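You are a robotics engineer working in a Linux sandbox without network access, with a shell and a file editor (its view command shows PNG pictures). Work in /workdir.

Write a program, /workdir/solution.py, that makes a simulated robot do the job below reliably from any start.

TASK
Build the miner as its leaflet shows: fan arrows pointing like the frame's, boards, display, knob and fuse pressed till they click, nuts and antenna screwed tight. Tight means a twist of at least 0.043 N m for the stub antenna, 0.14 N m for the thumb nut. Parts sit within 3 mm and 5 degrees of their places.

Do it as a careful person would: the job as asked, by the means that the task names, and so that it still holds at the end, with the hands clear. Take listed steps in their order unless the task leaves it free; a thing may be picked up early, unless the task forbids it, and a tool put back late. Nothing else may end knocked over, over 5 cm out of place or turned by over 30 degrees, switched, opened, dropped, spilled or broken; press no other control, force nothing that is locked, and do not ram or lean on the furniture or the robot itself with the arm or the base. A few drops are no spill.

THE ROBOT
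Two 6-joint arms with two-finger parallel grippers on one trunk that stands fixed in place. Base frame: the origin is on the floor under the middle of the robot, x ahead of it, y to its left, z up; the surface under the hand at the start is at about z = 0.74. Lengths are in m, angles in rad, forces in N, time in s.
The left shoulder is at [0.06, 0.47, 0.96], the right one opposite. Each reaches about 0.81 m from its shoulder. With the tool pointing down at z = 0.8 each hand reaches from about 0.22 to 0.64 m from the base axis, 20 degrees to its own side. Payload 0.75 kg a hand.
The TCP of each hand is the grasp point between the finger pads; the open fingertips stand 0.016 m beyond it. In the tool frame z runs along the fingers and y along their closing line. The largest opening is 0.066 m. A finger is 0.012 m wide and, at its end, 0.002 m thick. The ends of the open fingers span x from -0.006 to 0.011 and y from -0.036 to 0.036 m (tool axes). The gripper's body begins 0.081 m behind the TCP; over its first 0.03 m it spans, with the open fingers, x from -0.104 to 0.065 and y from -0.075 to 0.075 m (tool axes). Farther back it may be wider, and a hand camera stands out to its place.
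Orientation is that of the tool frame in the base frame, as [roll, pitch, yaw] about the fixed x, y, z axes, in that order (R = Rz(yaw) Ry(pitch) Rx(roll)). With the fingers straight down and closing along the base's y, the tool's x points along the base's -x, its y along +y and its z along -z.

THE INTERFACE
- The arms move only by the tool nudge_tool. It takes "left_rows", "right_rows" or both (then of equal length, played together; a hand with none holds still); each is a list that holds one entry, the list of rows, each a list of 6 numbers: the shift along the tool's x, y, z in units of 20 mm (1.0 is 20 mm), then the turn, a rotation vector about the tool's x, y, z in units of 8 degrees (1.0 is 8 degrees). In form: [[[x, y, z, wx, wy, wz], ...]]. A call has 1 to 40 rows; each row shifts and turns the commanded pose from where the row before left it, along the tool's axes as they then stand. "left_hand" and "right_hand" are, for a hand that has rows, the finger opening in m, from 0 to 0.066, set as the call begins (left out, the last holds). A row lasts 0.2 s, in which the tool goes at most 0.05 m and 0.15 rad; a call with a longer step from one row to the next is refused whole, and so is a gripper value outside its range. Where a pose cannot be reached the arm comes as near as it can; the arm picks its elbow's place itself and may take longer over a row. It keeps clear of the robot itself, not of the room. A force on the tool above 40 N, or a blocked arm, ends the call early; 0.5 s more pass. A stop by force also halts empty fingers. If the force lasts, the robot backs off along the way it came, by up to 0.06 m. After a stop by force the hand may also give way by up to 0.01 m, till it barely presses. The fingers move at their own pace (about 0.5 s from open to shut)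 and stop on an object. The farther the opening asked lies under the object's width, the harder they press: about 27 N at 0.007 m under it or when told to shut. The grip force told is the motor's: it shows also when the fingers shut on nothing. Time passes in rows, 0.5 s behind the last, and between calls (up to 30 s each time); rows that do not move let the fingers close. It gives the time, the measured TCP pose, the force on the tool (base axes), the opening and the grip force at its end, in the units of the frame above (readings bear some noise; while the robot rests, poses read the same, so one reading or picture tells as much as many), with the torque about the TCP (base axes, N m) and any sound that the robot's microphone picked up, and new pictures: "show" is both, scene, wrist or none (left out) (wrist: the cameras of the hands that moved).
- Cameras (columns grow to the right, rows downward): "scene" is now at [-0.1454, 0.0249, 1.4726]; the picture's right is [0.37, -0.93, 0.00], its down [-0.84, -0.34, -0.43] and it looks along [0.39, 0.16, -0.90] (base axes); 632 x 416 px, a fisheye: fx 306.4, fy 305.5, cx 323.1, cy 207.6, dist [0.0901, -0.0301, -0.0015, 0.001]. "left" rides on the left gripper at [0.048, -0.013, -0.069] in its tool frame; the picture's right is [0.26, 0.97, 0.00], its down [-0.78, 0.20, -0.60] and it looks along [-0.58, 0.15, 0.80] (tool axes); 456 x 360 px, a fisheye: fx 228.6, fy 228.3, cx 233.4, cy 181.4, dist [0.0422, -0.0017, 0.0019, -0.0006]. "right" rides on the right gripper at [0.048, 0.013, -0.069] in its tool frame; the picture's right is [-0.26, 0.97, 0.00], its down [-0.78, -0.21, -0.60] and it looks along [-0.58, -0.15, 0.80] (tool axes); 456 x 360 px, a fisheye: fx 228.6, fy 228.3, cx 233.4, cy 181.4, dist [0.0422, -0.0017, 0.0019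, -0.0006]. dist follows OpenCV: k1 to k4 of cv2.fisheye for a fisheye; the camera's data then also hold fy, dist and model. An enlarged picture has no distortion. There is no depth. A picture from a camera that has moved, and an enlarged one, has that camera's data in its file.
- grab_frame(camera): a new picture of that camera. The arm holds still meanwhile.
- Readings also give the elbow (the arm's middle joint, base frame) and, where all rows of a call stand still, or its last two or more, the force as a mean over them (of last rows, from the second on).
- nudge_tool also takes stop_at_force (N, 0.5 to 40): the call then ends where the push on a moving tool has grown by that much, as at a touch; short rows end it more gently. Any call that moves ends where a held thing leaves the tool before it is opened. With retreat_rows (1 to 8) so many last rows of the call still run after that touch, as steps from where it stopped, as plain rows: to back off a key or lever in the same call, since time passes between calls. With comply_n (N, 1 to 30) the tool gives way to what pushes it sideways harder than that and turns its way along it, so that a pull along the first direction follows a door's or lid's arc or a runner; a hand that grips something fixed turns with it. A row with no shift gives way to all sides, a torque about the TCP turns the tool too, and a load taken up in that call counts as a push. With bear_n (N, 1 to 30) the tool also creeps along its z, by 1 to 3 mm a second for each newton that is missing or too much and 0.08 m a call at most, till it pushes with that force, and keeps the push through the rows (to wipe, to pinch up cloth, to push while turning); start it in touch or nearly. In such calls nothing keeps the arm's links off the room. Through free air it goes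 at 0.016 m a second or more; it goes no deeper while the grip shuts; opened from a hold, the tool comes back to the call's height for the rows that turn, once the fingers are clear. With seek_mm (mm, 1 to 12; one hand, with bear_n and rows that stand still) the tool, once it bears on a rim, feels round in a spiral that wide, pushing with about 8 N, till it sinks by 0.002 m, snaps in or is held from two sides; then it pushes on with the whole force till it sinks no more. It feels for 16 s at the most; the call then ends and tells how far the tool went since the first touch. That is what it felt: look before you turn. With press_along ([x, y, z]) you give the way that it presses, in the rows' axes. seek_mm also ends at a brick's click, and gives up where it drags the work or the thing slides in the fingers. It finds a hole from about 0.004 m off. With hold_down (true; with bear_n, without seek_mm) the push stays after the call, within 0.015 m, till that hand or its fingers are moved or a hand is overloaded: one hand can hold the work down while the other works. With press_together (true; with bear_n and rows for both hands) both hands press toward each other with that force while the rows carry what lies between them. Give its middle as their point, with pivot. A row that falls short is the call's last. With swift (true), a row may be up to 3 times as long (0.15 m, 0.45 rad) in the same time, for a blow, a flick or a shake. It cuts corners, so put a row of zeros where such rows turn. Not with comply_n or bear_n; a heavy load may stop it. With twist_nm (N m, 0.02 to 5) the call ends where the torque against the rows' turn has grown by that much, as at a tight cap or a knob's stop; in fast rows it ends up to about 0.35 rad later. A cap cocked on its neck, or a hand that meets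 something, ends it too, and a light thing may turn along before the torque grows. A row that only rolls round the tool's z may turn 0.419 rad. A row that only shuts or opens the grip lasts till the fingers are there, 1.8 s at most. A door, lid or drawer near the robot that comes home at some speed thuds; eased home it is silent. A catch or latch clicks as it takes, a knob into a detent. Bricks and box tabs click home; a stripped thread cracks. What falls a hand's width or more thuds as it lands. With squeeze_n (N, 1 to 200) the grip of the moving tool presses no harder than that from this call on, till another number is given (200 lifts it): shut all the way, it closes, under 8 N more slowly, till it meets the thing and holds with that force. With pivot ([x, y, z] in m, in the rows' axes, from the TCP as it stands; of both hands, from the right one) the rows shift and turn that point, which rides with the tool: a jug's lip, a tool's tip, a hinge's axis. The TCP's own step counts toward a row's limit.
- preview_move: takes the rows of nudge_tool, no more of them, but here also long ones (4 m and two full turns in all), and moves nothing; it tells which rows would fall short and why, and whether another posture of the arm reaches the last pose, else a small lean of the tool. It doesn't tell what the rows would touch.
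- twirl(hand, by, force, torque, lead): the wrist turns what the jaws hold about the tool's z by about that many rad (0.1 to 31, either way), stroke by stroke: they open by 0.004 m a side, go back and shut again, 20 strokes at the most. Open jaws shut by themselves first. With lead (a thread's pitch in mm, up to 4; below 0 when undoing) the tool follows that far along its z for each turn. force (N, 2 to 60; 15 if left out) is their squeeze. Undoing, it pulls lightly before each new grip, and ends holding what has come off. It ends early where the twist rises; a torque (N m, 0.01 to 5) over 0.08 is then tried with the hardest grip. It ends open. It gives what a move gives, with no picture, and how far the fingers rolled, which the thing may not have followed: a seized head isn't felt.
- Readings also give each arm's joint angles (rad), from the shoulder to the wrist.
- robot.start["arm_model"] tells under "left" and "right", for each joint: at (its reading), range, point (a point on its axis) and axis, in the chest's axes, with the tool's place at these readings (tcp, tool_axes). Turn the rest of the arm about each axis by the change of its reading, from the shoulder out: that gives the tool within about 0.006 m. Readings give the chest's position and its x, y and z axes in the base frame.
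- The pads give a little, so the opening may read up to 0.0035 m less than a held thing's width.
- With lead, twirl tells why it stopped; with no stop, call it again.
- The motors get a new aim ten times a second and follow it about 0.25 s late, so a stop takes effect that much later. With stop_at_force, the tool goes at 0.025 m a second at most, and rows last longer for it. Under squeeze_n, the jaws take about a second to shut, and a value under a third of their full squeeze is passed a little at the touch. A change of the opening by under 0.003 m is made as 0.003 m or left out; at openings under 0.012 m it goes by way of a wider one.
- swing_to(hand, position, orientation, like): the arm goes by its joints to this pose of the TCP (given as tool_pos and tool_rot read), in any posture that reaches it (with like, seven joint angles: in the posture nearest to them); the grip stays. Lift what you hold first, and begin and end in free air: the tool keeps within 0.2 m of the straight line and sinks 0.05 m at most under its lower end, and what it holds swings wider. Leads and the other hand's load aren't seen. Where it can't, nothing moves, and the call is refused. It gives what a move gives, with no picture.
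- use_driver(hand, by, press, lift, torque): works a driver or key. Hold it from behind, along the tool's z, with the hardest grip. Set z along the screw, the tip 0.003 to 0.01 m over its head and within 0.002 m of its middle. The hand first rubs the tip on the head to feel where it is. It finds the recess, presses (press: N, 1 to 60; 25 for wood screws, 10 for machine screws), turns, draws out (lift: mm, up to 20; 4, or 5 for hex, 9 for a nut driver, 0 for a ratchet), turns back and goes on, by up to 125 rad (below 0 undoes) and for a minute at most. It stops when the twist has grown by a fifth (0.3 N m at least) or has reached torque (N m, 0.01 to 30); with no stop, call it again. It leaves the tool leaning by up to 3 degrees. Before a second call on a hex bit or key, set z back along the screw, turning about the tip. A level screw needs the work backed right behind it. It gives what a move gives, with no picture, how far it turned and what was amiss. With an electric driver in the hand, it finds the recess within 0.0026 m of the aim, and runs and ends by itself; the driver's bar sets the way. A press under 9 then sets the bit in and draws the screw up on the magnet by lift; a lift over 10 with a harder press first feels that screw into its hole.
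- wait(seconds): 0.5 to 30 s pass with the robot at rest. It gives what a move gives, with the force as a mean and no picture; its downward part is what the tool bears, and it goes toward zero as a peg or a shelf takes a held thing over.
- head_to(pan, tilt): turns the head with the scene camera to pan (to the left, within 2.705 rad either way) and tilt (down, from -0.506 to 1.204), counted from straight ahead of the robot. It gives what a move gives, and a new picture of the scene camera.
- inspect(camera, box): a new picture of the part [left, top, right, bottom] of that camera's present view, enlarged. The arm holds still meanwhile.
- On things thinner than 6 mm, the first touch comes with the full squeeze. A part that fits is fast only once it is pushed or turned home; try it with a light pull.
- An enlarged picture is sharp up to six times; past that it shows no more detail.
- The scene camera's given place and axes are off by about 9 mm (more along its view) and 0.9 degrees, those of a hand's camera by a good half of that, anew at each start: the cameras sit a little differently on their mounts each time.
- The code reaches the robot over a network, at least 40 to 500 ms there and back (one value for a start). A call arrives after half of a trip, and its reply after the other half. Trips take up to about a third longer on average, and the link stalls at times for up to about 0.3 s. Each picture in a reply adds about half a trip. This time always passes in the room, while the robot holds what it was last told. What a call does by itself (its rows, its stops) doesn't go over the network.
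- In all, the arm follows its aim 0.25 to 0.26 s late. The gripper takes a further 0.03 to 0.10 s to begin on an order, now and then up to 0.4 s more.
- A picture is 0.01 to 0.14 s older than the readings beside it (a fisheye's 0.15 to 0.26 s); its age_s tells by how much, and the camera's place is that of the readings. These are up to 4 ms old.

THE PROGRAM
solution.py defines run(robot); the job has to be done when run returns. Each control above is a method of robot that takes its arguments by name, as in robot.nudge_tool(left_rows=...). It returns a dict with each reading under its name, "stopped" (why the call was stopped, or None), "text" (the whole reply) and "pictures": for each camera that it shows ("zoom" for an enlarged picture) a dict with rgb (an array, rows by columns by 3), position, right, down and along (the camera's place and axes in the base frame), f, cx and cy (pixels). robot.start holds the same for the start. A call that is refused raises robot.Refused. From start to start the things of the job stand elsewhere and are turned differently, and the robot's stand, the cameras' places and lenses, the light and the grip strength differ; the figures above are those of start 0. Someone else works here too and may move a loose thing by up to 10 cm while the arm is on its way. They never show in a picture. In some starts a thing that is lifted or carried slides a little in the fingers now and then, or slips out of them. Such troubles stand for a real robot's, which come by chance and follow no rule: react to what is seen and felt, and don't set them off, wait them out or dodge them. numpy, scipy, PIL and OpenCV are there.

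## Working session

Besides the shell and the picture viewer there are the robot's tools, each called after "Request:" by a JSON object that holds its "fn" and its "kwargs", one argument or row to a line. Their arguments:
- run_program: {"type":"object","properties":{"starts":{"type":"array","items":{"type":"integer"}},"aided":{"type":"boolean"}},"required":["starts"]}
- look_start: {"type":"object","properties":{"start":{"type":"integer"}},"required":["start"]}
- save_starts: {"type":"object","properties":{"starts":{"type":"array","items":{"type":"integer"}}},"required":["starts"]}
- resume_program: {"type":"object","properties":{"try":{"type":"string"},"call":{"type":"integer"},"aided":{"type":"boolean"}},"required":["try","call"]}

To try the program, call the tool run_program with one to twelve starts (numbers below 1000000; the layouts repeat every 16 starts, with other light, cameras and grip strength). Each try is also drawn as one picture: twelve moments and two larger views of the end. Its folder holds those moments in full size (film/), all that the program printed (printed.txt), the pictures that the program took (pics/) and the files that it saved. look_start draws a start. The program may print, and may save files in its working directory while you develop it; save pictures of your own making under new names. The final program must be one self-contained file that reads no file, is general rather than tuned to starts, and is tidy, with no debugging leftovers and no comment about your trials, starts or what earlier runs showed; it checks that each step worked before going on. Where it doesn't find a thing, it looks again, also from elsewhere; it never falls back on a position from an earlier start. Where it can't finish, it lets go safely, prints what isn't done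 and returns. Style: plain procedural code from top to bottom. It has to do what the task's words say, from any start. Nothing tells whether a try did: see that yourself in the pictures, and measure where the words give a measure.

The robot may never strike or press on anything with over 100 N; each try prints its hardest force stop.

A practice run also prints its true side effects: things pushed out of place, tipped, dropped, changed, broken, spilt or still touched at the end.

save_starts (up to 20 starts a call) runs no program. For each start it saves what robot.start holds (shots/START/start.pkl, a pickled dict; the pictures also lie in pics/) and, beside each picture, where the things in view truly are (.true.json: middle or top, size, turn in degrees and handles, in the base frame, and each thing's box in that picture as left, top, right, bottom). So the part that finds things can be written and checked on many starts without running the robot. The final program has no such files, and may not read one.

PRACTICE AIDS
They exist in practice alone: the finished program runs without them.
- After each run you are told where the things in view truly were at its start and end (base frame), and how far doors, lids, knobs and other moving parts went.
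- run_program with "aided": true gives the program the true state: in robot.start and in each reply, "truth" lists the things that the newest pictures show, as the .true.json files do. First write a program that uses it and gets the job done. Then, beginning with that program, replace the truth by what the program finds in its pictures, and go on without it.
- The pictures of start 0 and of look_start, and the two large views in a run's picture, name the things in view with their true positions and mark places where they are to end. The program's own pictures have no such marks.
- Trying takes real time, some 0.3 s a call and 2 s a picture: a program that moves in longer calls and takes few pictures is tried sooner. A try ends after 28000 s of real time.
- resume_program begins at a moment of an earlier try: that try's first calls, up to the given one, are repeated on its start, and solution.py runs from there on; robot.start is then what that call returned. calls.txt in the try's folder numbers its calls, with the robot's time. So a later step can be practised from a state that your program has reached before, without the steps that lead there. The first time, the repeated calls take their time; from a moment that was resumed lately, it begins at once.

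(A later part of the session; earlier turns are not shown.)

View /tmp/det2.jpg

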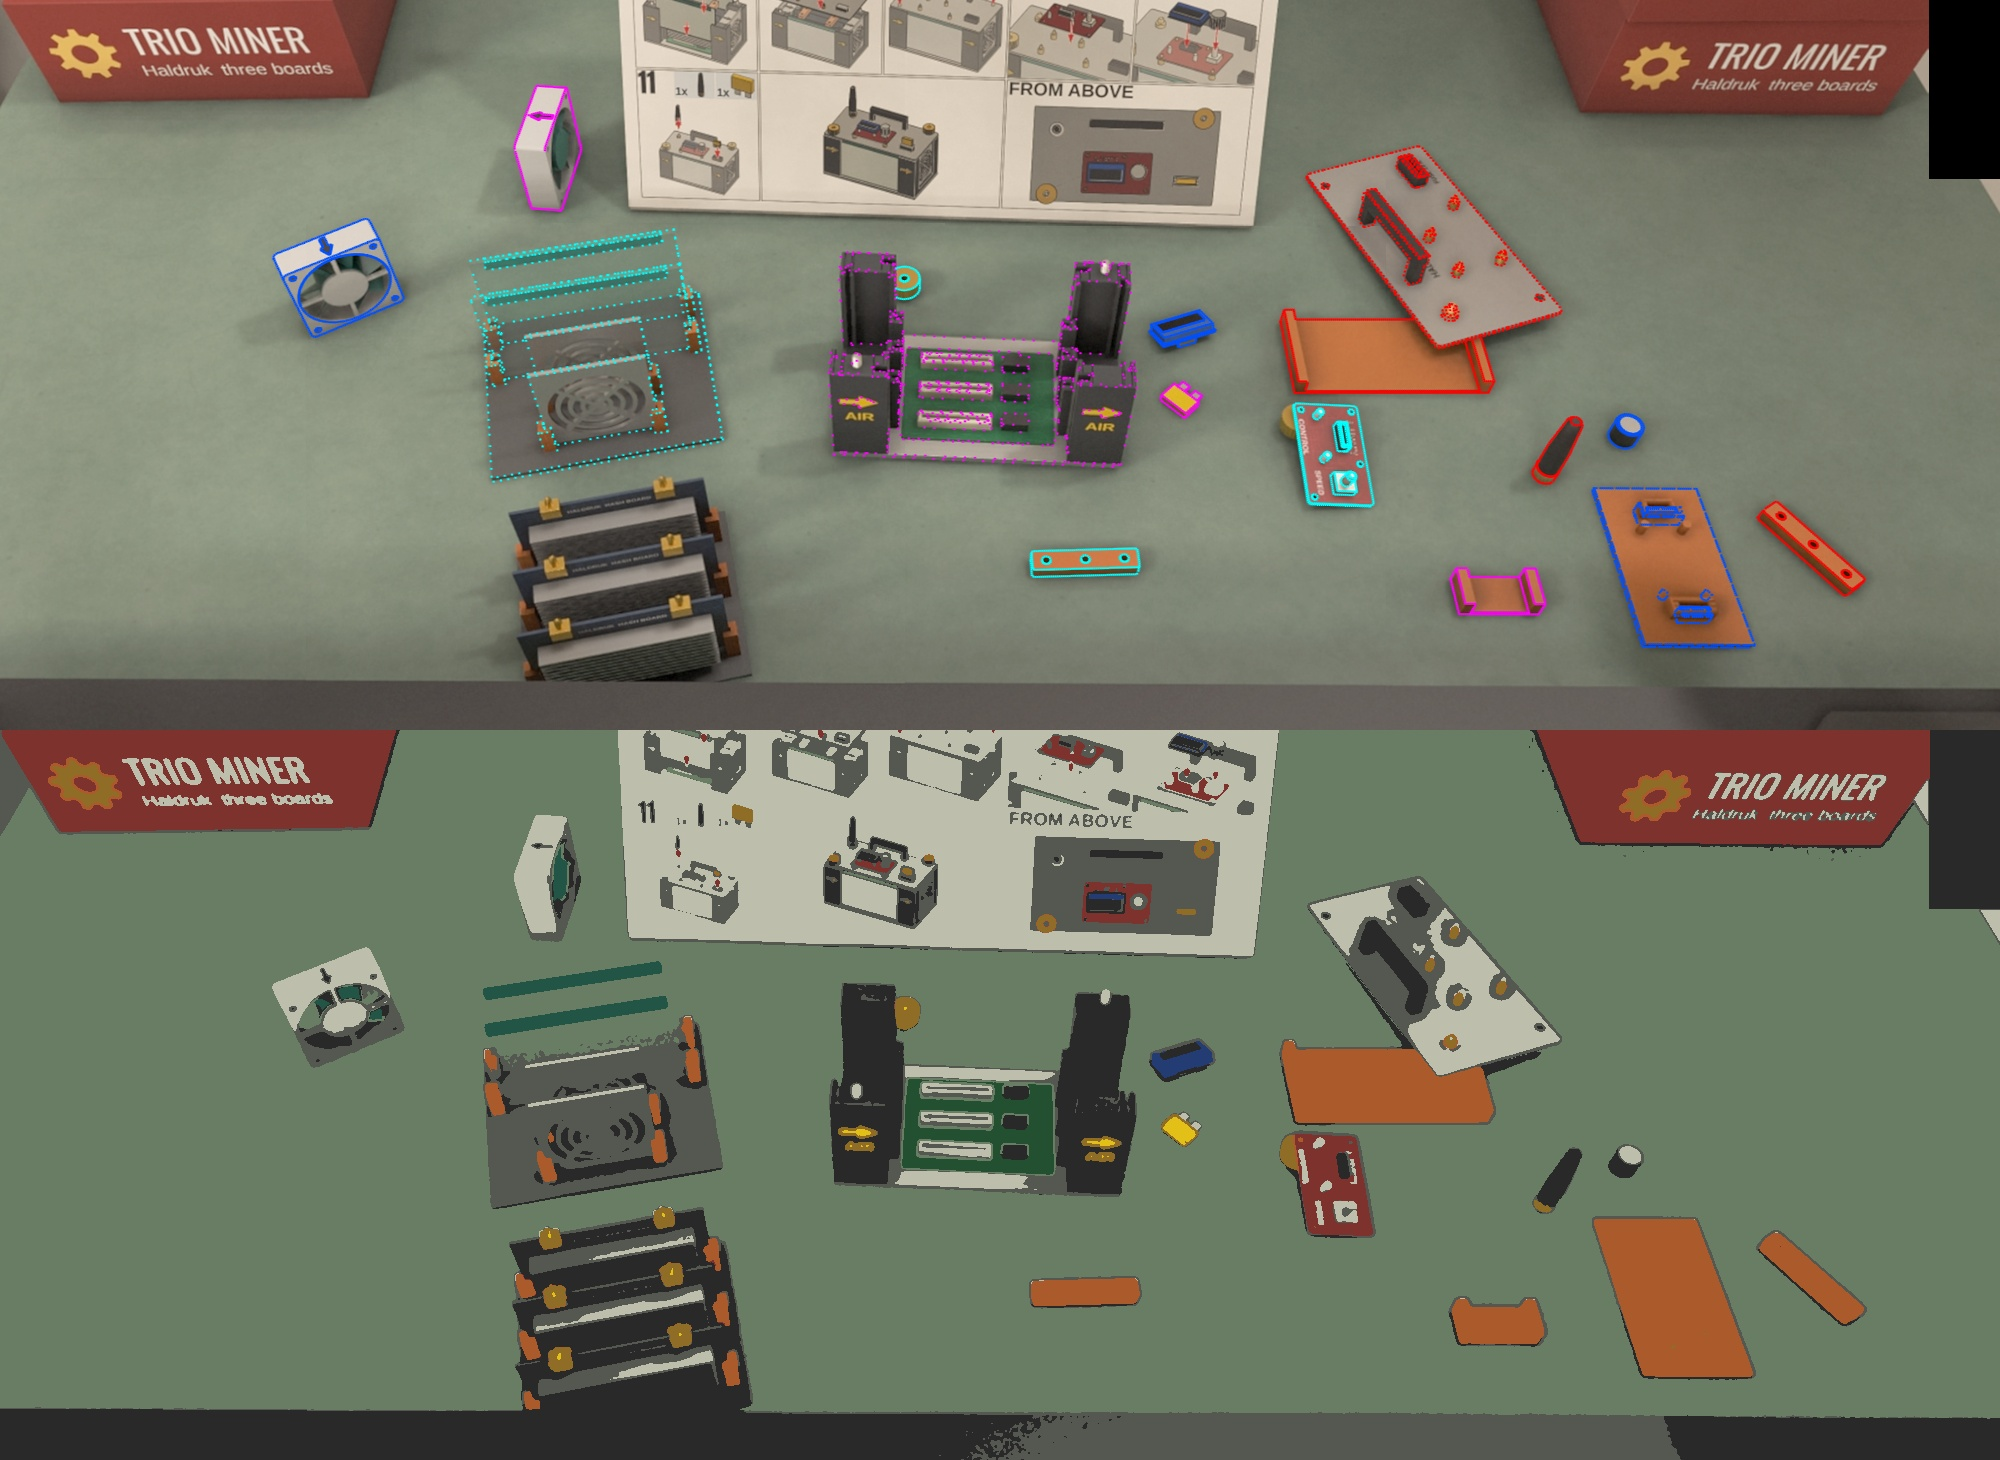

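```bash
cd /workdir && ls && wc -l src/*.py && cat build.py
```

```text
build.py
dev
pics
runs
shots
solution.py
src
start0
  139 src/10_math.py
  100 src/20_solids.py
  140 src/30_models.py
  206 src/40_vision.py
   79 src/50_kin.py
   54 src/52_kinds.py
  179 src/55_motion.py
   99 src/60_sight.py
   51 src/62_locate.py
  161 src/65_plan.py
  173 src/66_find.py
   74 src/70_start.py
  185 src/72_choose.py
  367 src/75_handle.py
 2007 total
"""build.py [dev tail ...]: concatenates src into solution.py; without a tail, the lines marked #D are left out."""
import glob,sys,re
src=''.join(open(f).read() for f in sorted(glob.glob('/workdir/src/*.py')))
if len(sys.argv)>1:
    src+=open('/workdir/dev/hooks.py').read()+''.join('\n'+(open(f).read() if f.endswith('.py') else f) for f in sys.argv[1:] if f!='-')
else:
    src=''.join(l for l in src.splitlines(True) if not l.rstrip().endswith('#D')).rstrip()+'\n'
compile(src,'solution.py','exec')
open('/workdir/solution.py','w').write(src)
```

```bash
cd /workdir && cat src/66_find.py && cat dev/det.py && cat dev/env.py
```

```text
# ---------------------------------------------------------------- finding things anywhere in a picture

PALETTE = {"mat": (105, 125, 100), "black": (40, 41, 40), "grey": (85, 88, 80), "white": (190, 190, 172),
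           "green": (34, 80, 48), "teal": (35, 85, 71), "blue": (35, 60, 115), "gold": (144, 109, 38),
           "yellow": (226, 192, 24), "orange": (170, 90, 43), "red": (126, 50, 45)}
SHADES = list(PALETTE)
ALIKE = np.eye(len(SHADES))
for pair in (("black", "grey"), ("grey", "white"), ("green", "teal"), ("green", "black"), ("blue", "black"),
             ("gold", "yellow"), ("gold", "orange"), ("gold", "white"), ("red", "white")):
    ALIKE[SHADES.index(pair[0]), SHADES.index(pair[1])] = 0.6 if "grey" in pair or "yellow" in pair else 0.3
ALIKE = np.maximum(ALIKE, ALIKE.T)


def chroma(rgb):
    light = np.log(np.asarray(rgb, np.float32) + 4)
    return light[..., ::2] - light[..., 1:2]


def shades(rgb):
    """The number of the palette's colour that each colour is nearest to."""
    c = chroma(rgb)
    off = np.stack([((c - chroma(colour)) ** 2).sum(-1) for colour in PALETTE.values()], axis=-1)
    off[..., 0] *= 1.6
    off[..., [1, 3]] = np.inf
    nearest, light = off.argmin(-1), rgb.max(-1)
    neutral = (nearest == 2) | ((nearest == 0) & ((light < 42) | (light > 185)))
    return np.where(neutral, 1 + (light > 58) + (light > 122), nearest).astype(np.uint8)


def sort_colours(shot):
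    """Names the colour of each pixel, taking the green mat as the measure for the light."""
    rgb = cv2.GaussianBlur(shot.rgb.astype(np.float32), (0, 0), 0.9)
    uv = np.argwhere(np.ones(shot.size // 6)) * 6
    x, y, _ = on_level(shot, uv, TABLE).T
    table = rgb[tuple(uv[(x > 0.25) & (x < 0.62) & (np.abs(y) < 0.62)].T[::-1])]
    if len(table) > 100:
        greenness = -chroma(table).sum(1)
        rgb *= MAT / np.median(table[greenness >= np.percentile(greenness, 55)], axis=0).clip(10)
    shot.shades = shades(rgb)
    return shot


def cover(shot, scene, wanted=None, margin=2.5):
    """A mask of what a scene covers, or of its solids that have one of the `wanted` shades."""
    mask = np.zeros(shot.size[::-1], np.uint8)
    for m, T in scene:
        corners = np.round(np.clip(pixels(shot, apply(T, m.corners)), -1e4, 1e4)).astype(np.int32)
        if apply(inv(shot.T) @ T, m.corners)[:, 2].min() > 0.02:
            for s, points in zip(m.solids, np.split(corners, m.first[1:])):
                if wanted is None or (not s.clear and ALIKE[shades(s.colour), wanted].max() > 0.5):
                    cv2.fillConvexPoly(mask, cv2.convexHull(points), 1)
    return cv2.dilate(mask, np.ones((2 * int(margin / grain(shot, on_level(shot, shot.size / 2, TABLE)[0])) + 1,) * 2)) > 0


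def pixel_grid(shot, m, T, count, margin=0.0):
    corners = pixels(shot, apply(T, m.outline + margin * MM * np.sign(m.outline - m.middle) * (1, 1, 0)))
    low, high = np.clip(corners.min(0), 0, shot.size - 1), np.clip(corners.max(0), 0, shot.size - 1)
    step = max(1, int(np.sqrt(np.prod(high - low) / count)))
    return np.mgrid[int(low[0]):int(high[0]) + 1:step, int(low[1]):int(high[1]) + 1:step].reshape(2, -1).T


def likeness(shot, m, T, known):
    """How well the colours fit a thing, how much of it is in sight, and how much of its surroundings is mat."""
    uv = pixel_grid(shot, m, T, 5000, 10)
    _, colour, owner = cast([(m, T), *known], shot, uv.astype(float))
    seen, own = shot.shades[uv[:, 1], uv[:, 0]], owner == 0
    expected = shades(colour[own])
    agree = [ALIKE[s, seen[own][expected == s]].mean() for s in np.unique(expected)]
    weights = np.sqrt([np.sum(expected == s) for s in np.unique(expected)])
    whole = np.sum(cast([(m, T)], shot, uv.astype(float))[2] == 0)
    return (weights @ agree / (weights.sum() + 1e-9), own.sum() / (whole + 1e-9),
            np.sum(seen[owner < 0] == 0) / (np.sum(owner < 0) + 1e-9))


def better_way_round(shot, m, poses, known):
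    """Which of two poses fits better in those pixels where they would look different."""
    uv = pixel_grid(shot, m, poses[0], 12000)
    a, b = (tones(cast([(m, T), *known], shot, uv.astype(float))[1]) for T in poses)
    differ = norm(a - b) > 0.15
    if differ.sum() < 4:
        return poses[0]
    seen, change = shot.tones[uv[differ, 1], uv[differ, 0]], (a - b)[differ]
    return poses[int(np.sum((seen - seen.mean(0)) * (change - change.mean(0))) < 0)]


def seeds(shot, look, known):
    """Pixels about which there is much of a thing's colour that no known thing accounts for."""
    wanted = [SHADES.index(name) for name in look.shades]
    mask = np.isin(shot.shades, wanted) & ~cover(shot, known, wanted)
    pixel = grain(shot, on_level(shot, shot.size / 2, TABLE)[0])
    k = max(1, int(look.patch / pixel / 8))
    small = cv2.resize(np.dstack([mask, shot.shades == 0]).astype(np.float32), None, fx=1 / k, fy=1 / k, interpolation=cv2.INTER_AREA)
    width = look.patch / pixel / k
    density, mat = cv2.GaussianBlur(small[..., 0], (0, 0), 0.4 * width), cv2.GaussianBlur(small[..., 1], (0, 0), width + 6 / pixel / k)
    peaks = np.argwhere((density >= cv2.dilate(density, np.ones((int(width) | 1,) * 2))) & (density > look.least) & (mat > 0.03))
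    peaks = peaks[np.argsort(-(density * np.minimum(mat, 0.25))[tuple(peaks.T)])]
    uv = (peaks[:, ::-1] + 0.5) * k - 0.5
    x, y, _ = on_level(shot, uv, TABLE + look.anchor[2] * MM).T
    return uv[(x > 0.15) & (x < 0.8) & (np.abs(y) < 0.68)][:10]


def best_pose(shot, look, uv, known):
    """The pose of a thing that best explains the picture about a pixel, with marks for it."""
    m, place = look.model, on_level(shot, uv, TABLE + look.anchor[2] * MM)[0]
    size = norm(m.high - m.low) / MM
    small, tries = coarse(shot, place, size / 45), []
    for rest in look.rests:
        for yaw in np.arange(0, look.sweep, 15) * DEG:
            T = pose((*place[:2], TABLE), rz(yaw)) @ at(*-np.array(look.anchor) * (1, 1, 0)) @ rest
            for score, found in slide(m, T, small, int(look.reach / grain(small, place)) + 2, known):
                ray = found[:3, 3] - shot.T[:3, 3]
                tries.append((score, shifted(found, ray * (T[2, 3] - found[2, 3]) / ray[2])))
    loose, results = spread((8, 8, 1 + look.tipping / 2), (0.5 + look.tipping, 0.5 + look.tipping, 8)), []
    for _, T in sorted(tries, key=lambda t: -t[0])[:6]:
        rough = snap(m, snap(m, T, small, T, loose, 6, known, count=300).T, small, T, loose, 4, known, count=300)
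        results.append((rough.score, rough.T, T))
    best = None
    for _, T, prior in sorted(results, key=lambda r: -r[0])[:3]:
        for pixel in (size / 90, 0.3, 0.3):
            found = snap(m, T, coarse(shot, place, pixel), prior, loose, 4, known)
            T = found.T
        found.colours, found.in_sight, found.on_mat = likeness(shot, m, T, known)
        found.mark = np.sqrt(found.score * found.colours) * min(1, found.in_sight / 0.3, found.on_mat / 0.25)
        best = found if best is None or found.mark > best.mark else best
    return best


def search(shot, look, known, count):
    """Up to `count` poses of a sort of thing in a picture whose colours have been sorted."""
    results = [best_pose(shot, look, uv, known) for uv in seeds(shot, look, known)]
    poses = []
    for found in sorted(filter(None, results), key=lambda f: -f.mark):
        log('   seen', look.name, mmdeg(gap(pose(), found.T))[:3], round(heading(found.T) / DEG), round(tilt(found.T) / DEG), np.round([found.mark, found.score, found.colours, found.in_sight, found.on_mat], 2))  #D
        inside = distances(apply(found.T, look.model.middle), known + [(look.model, T) for T in poses]) < -1 * MM
        if found.mark > look.enough and len(poses) < count and not inside:
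            poses.append(found.T)
    return poses


RACKED = {"board rack": (BOARD_RACK, [("hash board", at(0, y + 0.7, 5, rx(2.8 * DEG))) for y in (-36, 0, 36)]),
          "panel rack": (PANEL_RACK, [("fan guard", at(0, y, 5)) for y in (-42, -14)] + [("side panel", at(0, y, 5)) for y in (14, 42)])}


def filled(name):
    rack, parts = RACKED[name]
    return model(rack.solids + [s for part, T in parts for s in placed(KINDS[part].model, T)])


def looks_of(name, m, names, patch, least, anchor, reach, sweep=360, rests=None, tipping=0, enough=0.55):
    """How to find a thing: patches of the shades `names`, `patch` millimetres wide, lie within `reach` of its point `anchor`."""
    rests = rests or (KINDS[name].rests if name in KINDS else (pose(),))
    return Record(name=name, model=m, shades=names.split(), patch=patch, least=least, anchor=anchor, reach=reach, sweep=sweep,
                  rests=rests, tipping=tipping, enough=enough)


LOOKS = {look.name: look for look in (
    looks_of("frame", FRAME, "green", 60, 0.08, (0, 0, 8), 30),
    looks_of("board rack", filled("board rack"), "black", 110, 0.2, (0, 0, 45), 35),
    looks_of("panel rack", filled("panel rack"), "teal", 80, 0.04, (0, 28, 80), 20),
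    looks_of("deck", DECK, "white grey", 110, 0.4, (0, 0, 8), 35, rests=(at(z=6),), tipping=7),
    looks_of("fan", FAN, "white", 45, 0.15, (0, 0, 45), 25),
    looks_of("control board", CONTROL, "red", 40, 0.15, (0, 0, 5), 14, rests=(at(z=3),), tipping=10),
    looks_of("deck cradle", DECK_CRADLE, "orange", 70, 0.15, (0, 0, 3), 40, 180),
    looks_of("holder", HOLDER, "orange", 70, 0.3, (0, 0, 4), 25),
    looks_of("control cradle", CONTROL_CRADLE, "orange", 30, 0.2, (0, 0, 5), 14, 180),
    looks_of("bus bar", BAR, "orange", 30, 0.12, (0, 0, 6), 20, 180),
    looks_of("display", DISPLAY, "blue", 24, 0.06, (0, 0, 7), 10),
    looks_of("fuse", FUSE, "yellow", 14, 0.1, (0, 0, 4), 12, rests=(FUSE_FLAT, at(z=5.5))),
    looks_of("thumb nut", NUT, "gold", 18, 0.15, (0, 0, 9), 9, 1),
    looks_of("antenna", ANTENNA, "black", 24, 0.15, (0, 0, 28), 22, 1),
    looks_of("knob", KNOB, "black", 14, 0.15, (0, 0, 6), 12, 1))}


import sys
exec(open('/workdir/dev/env.py').read().replace("if not l.rstrip().endswith('#D')",""))
LINES=[]
def log(*a): LINES.append(' '.join(map(str,a)))
exec(open('/workdir/dev/hooks.py').read().split('def gam(')[1].split('def show(')[0].join(['def gam(','']))
COUNT={'fan':2,'bus bar':2,'thumb nut':2}
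def detect(s):
    sort_colours(s); known=[]; out=[]
    for n,look in LOOKS.items():
        for T in search(s,look,known,COUNT.get(n,1)): known.append((look.model,T)); out.append((n,T))
    return out,known
if __name__=='__main__':
    for L in map(int,sys.argv[1:]):
        t=time.time(); s,_=old_panorama(L); LINES.clear(); out,known=detect(s)
        print('LAYOUT',L,round(time.time()-t),'s missing',[n for n in LOOKS if sum(a==n for a,_ in out)<COUNT.get(n,1)])
        open(f'/tmp/det{L}.txt','w').write('\n'.join(LINES)+'\n')
        im=overlay(s,known,1); pal=np.array(list(PALETTE.values()),np.uint8)[s.shades]
        cv2.imwrite(f'/tmp/det{L}.jpg',np.vstack([im[130:860,300:2300],pal[130:860,300:2300]])[...,::-1]); pickle.dump(out,open(f'/tmp/det{L}.pkl','wb'))
import sys,glob,pickle,time,numpy as np,cv2
exec(''.join(l for f in sorted(glob.glob('/workdir/src/*.py')) for l in open(f) if not l.rstrip().endswith('#D')))
np.set_printoptions(precision=2, suppress=True, linewidth=200)
def mmdeg(s): return np.r_[s[:3] / MM, s[3:] / DEG].round(2)
def load(p): return pickle.load(open(glob.glob('/workdir/runs/'+p)[0],'rb'))
def old_panorama(L, F=1500.):
    d=glob.glob(f'/workdir/runs/00[67]_start{L}')[0]; ps=[pickle.load(open(d+f'/t{i}.pkl','rb'))['pictures']['zoom'] for i in range(8)]
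    lo=np.min([(-p['cx']*F/p['f'],-p['cy']*F/p['f']) for p in ps],0); hi=np.max([((631-p['cx'])*F/p['f'],(631-p['cy'])*F/p['f']) for p in ps],0)
    size=(hi-lo).astype(int); out=np.zeros((size[1],size[0],3),np.uint8)
    for p in ps:
        s=F/p['f']; M=np.array([[s,0,-p['cx']*s-lo[0]],[0,s,-p['cy']*s-lo[1]]])
        cv2.warpAffine(p['rgb'],M,tuple(map(int,size)),out,cv2.INTER_LINEAR,cv2.BORDER_TRANSPARENT)
    return make_shot(dict(rgb=out,f=F,cx=-lo[0],cy=-lo[1]),camera_pose(ps[0])),ps
```

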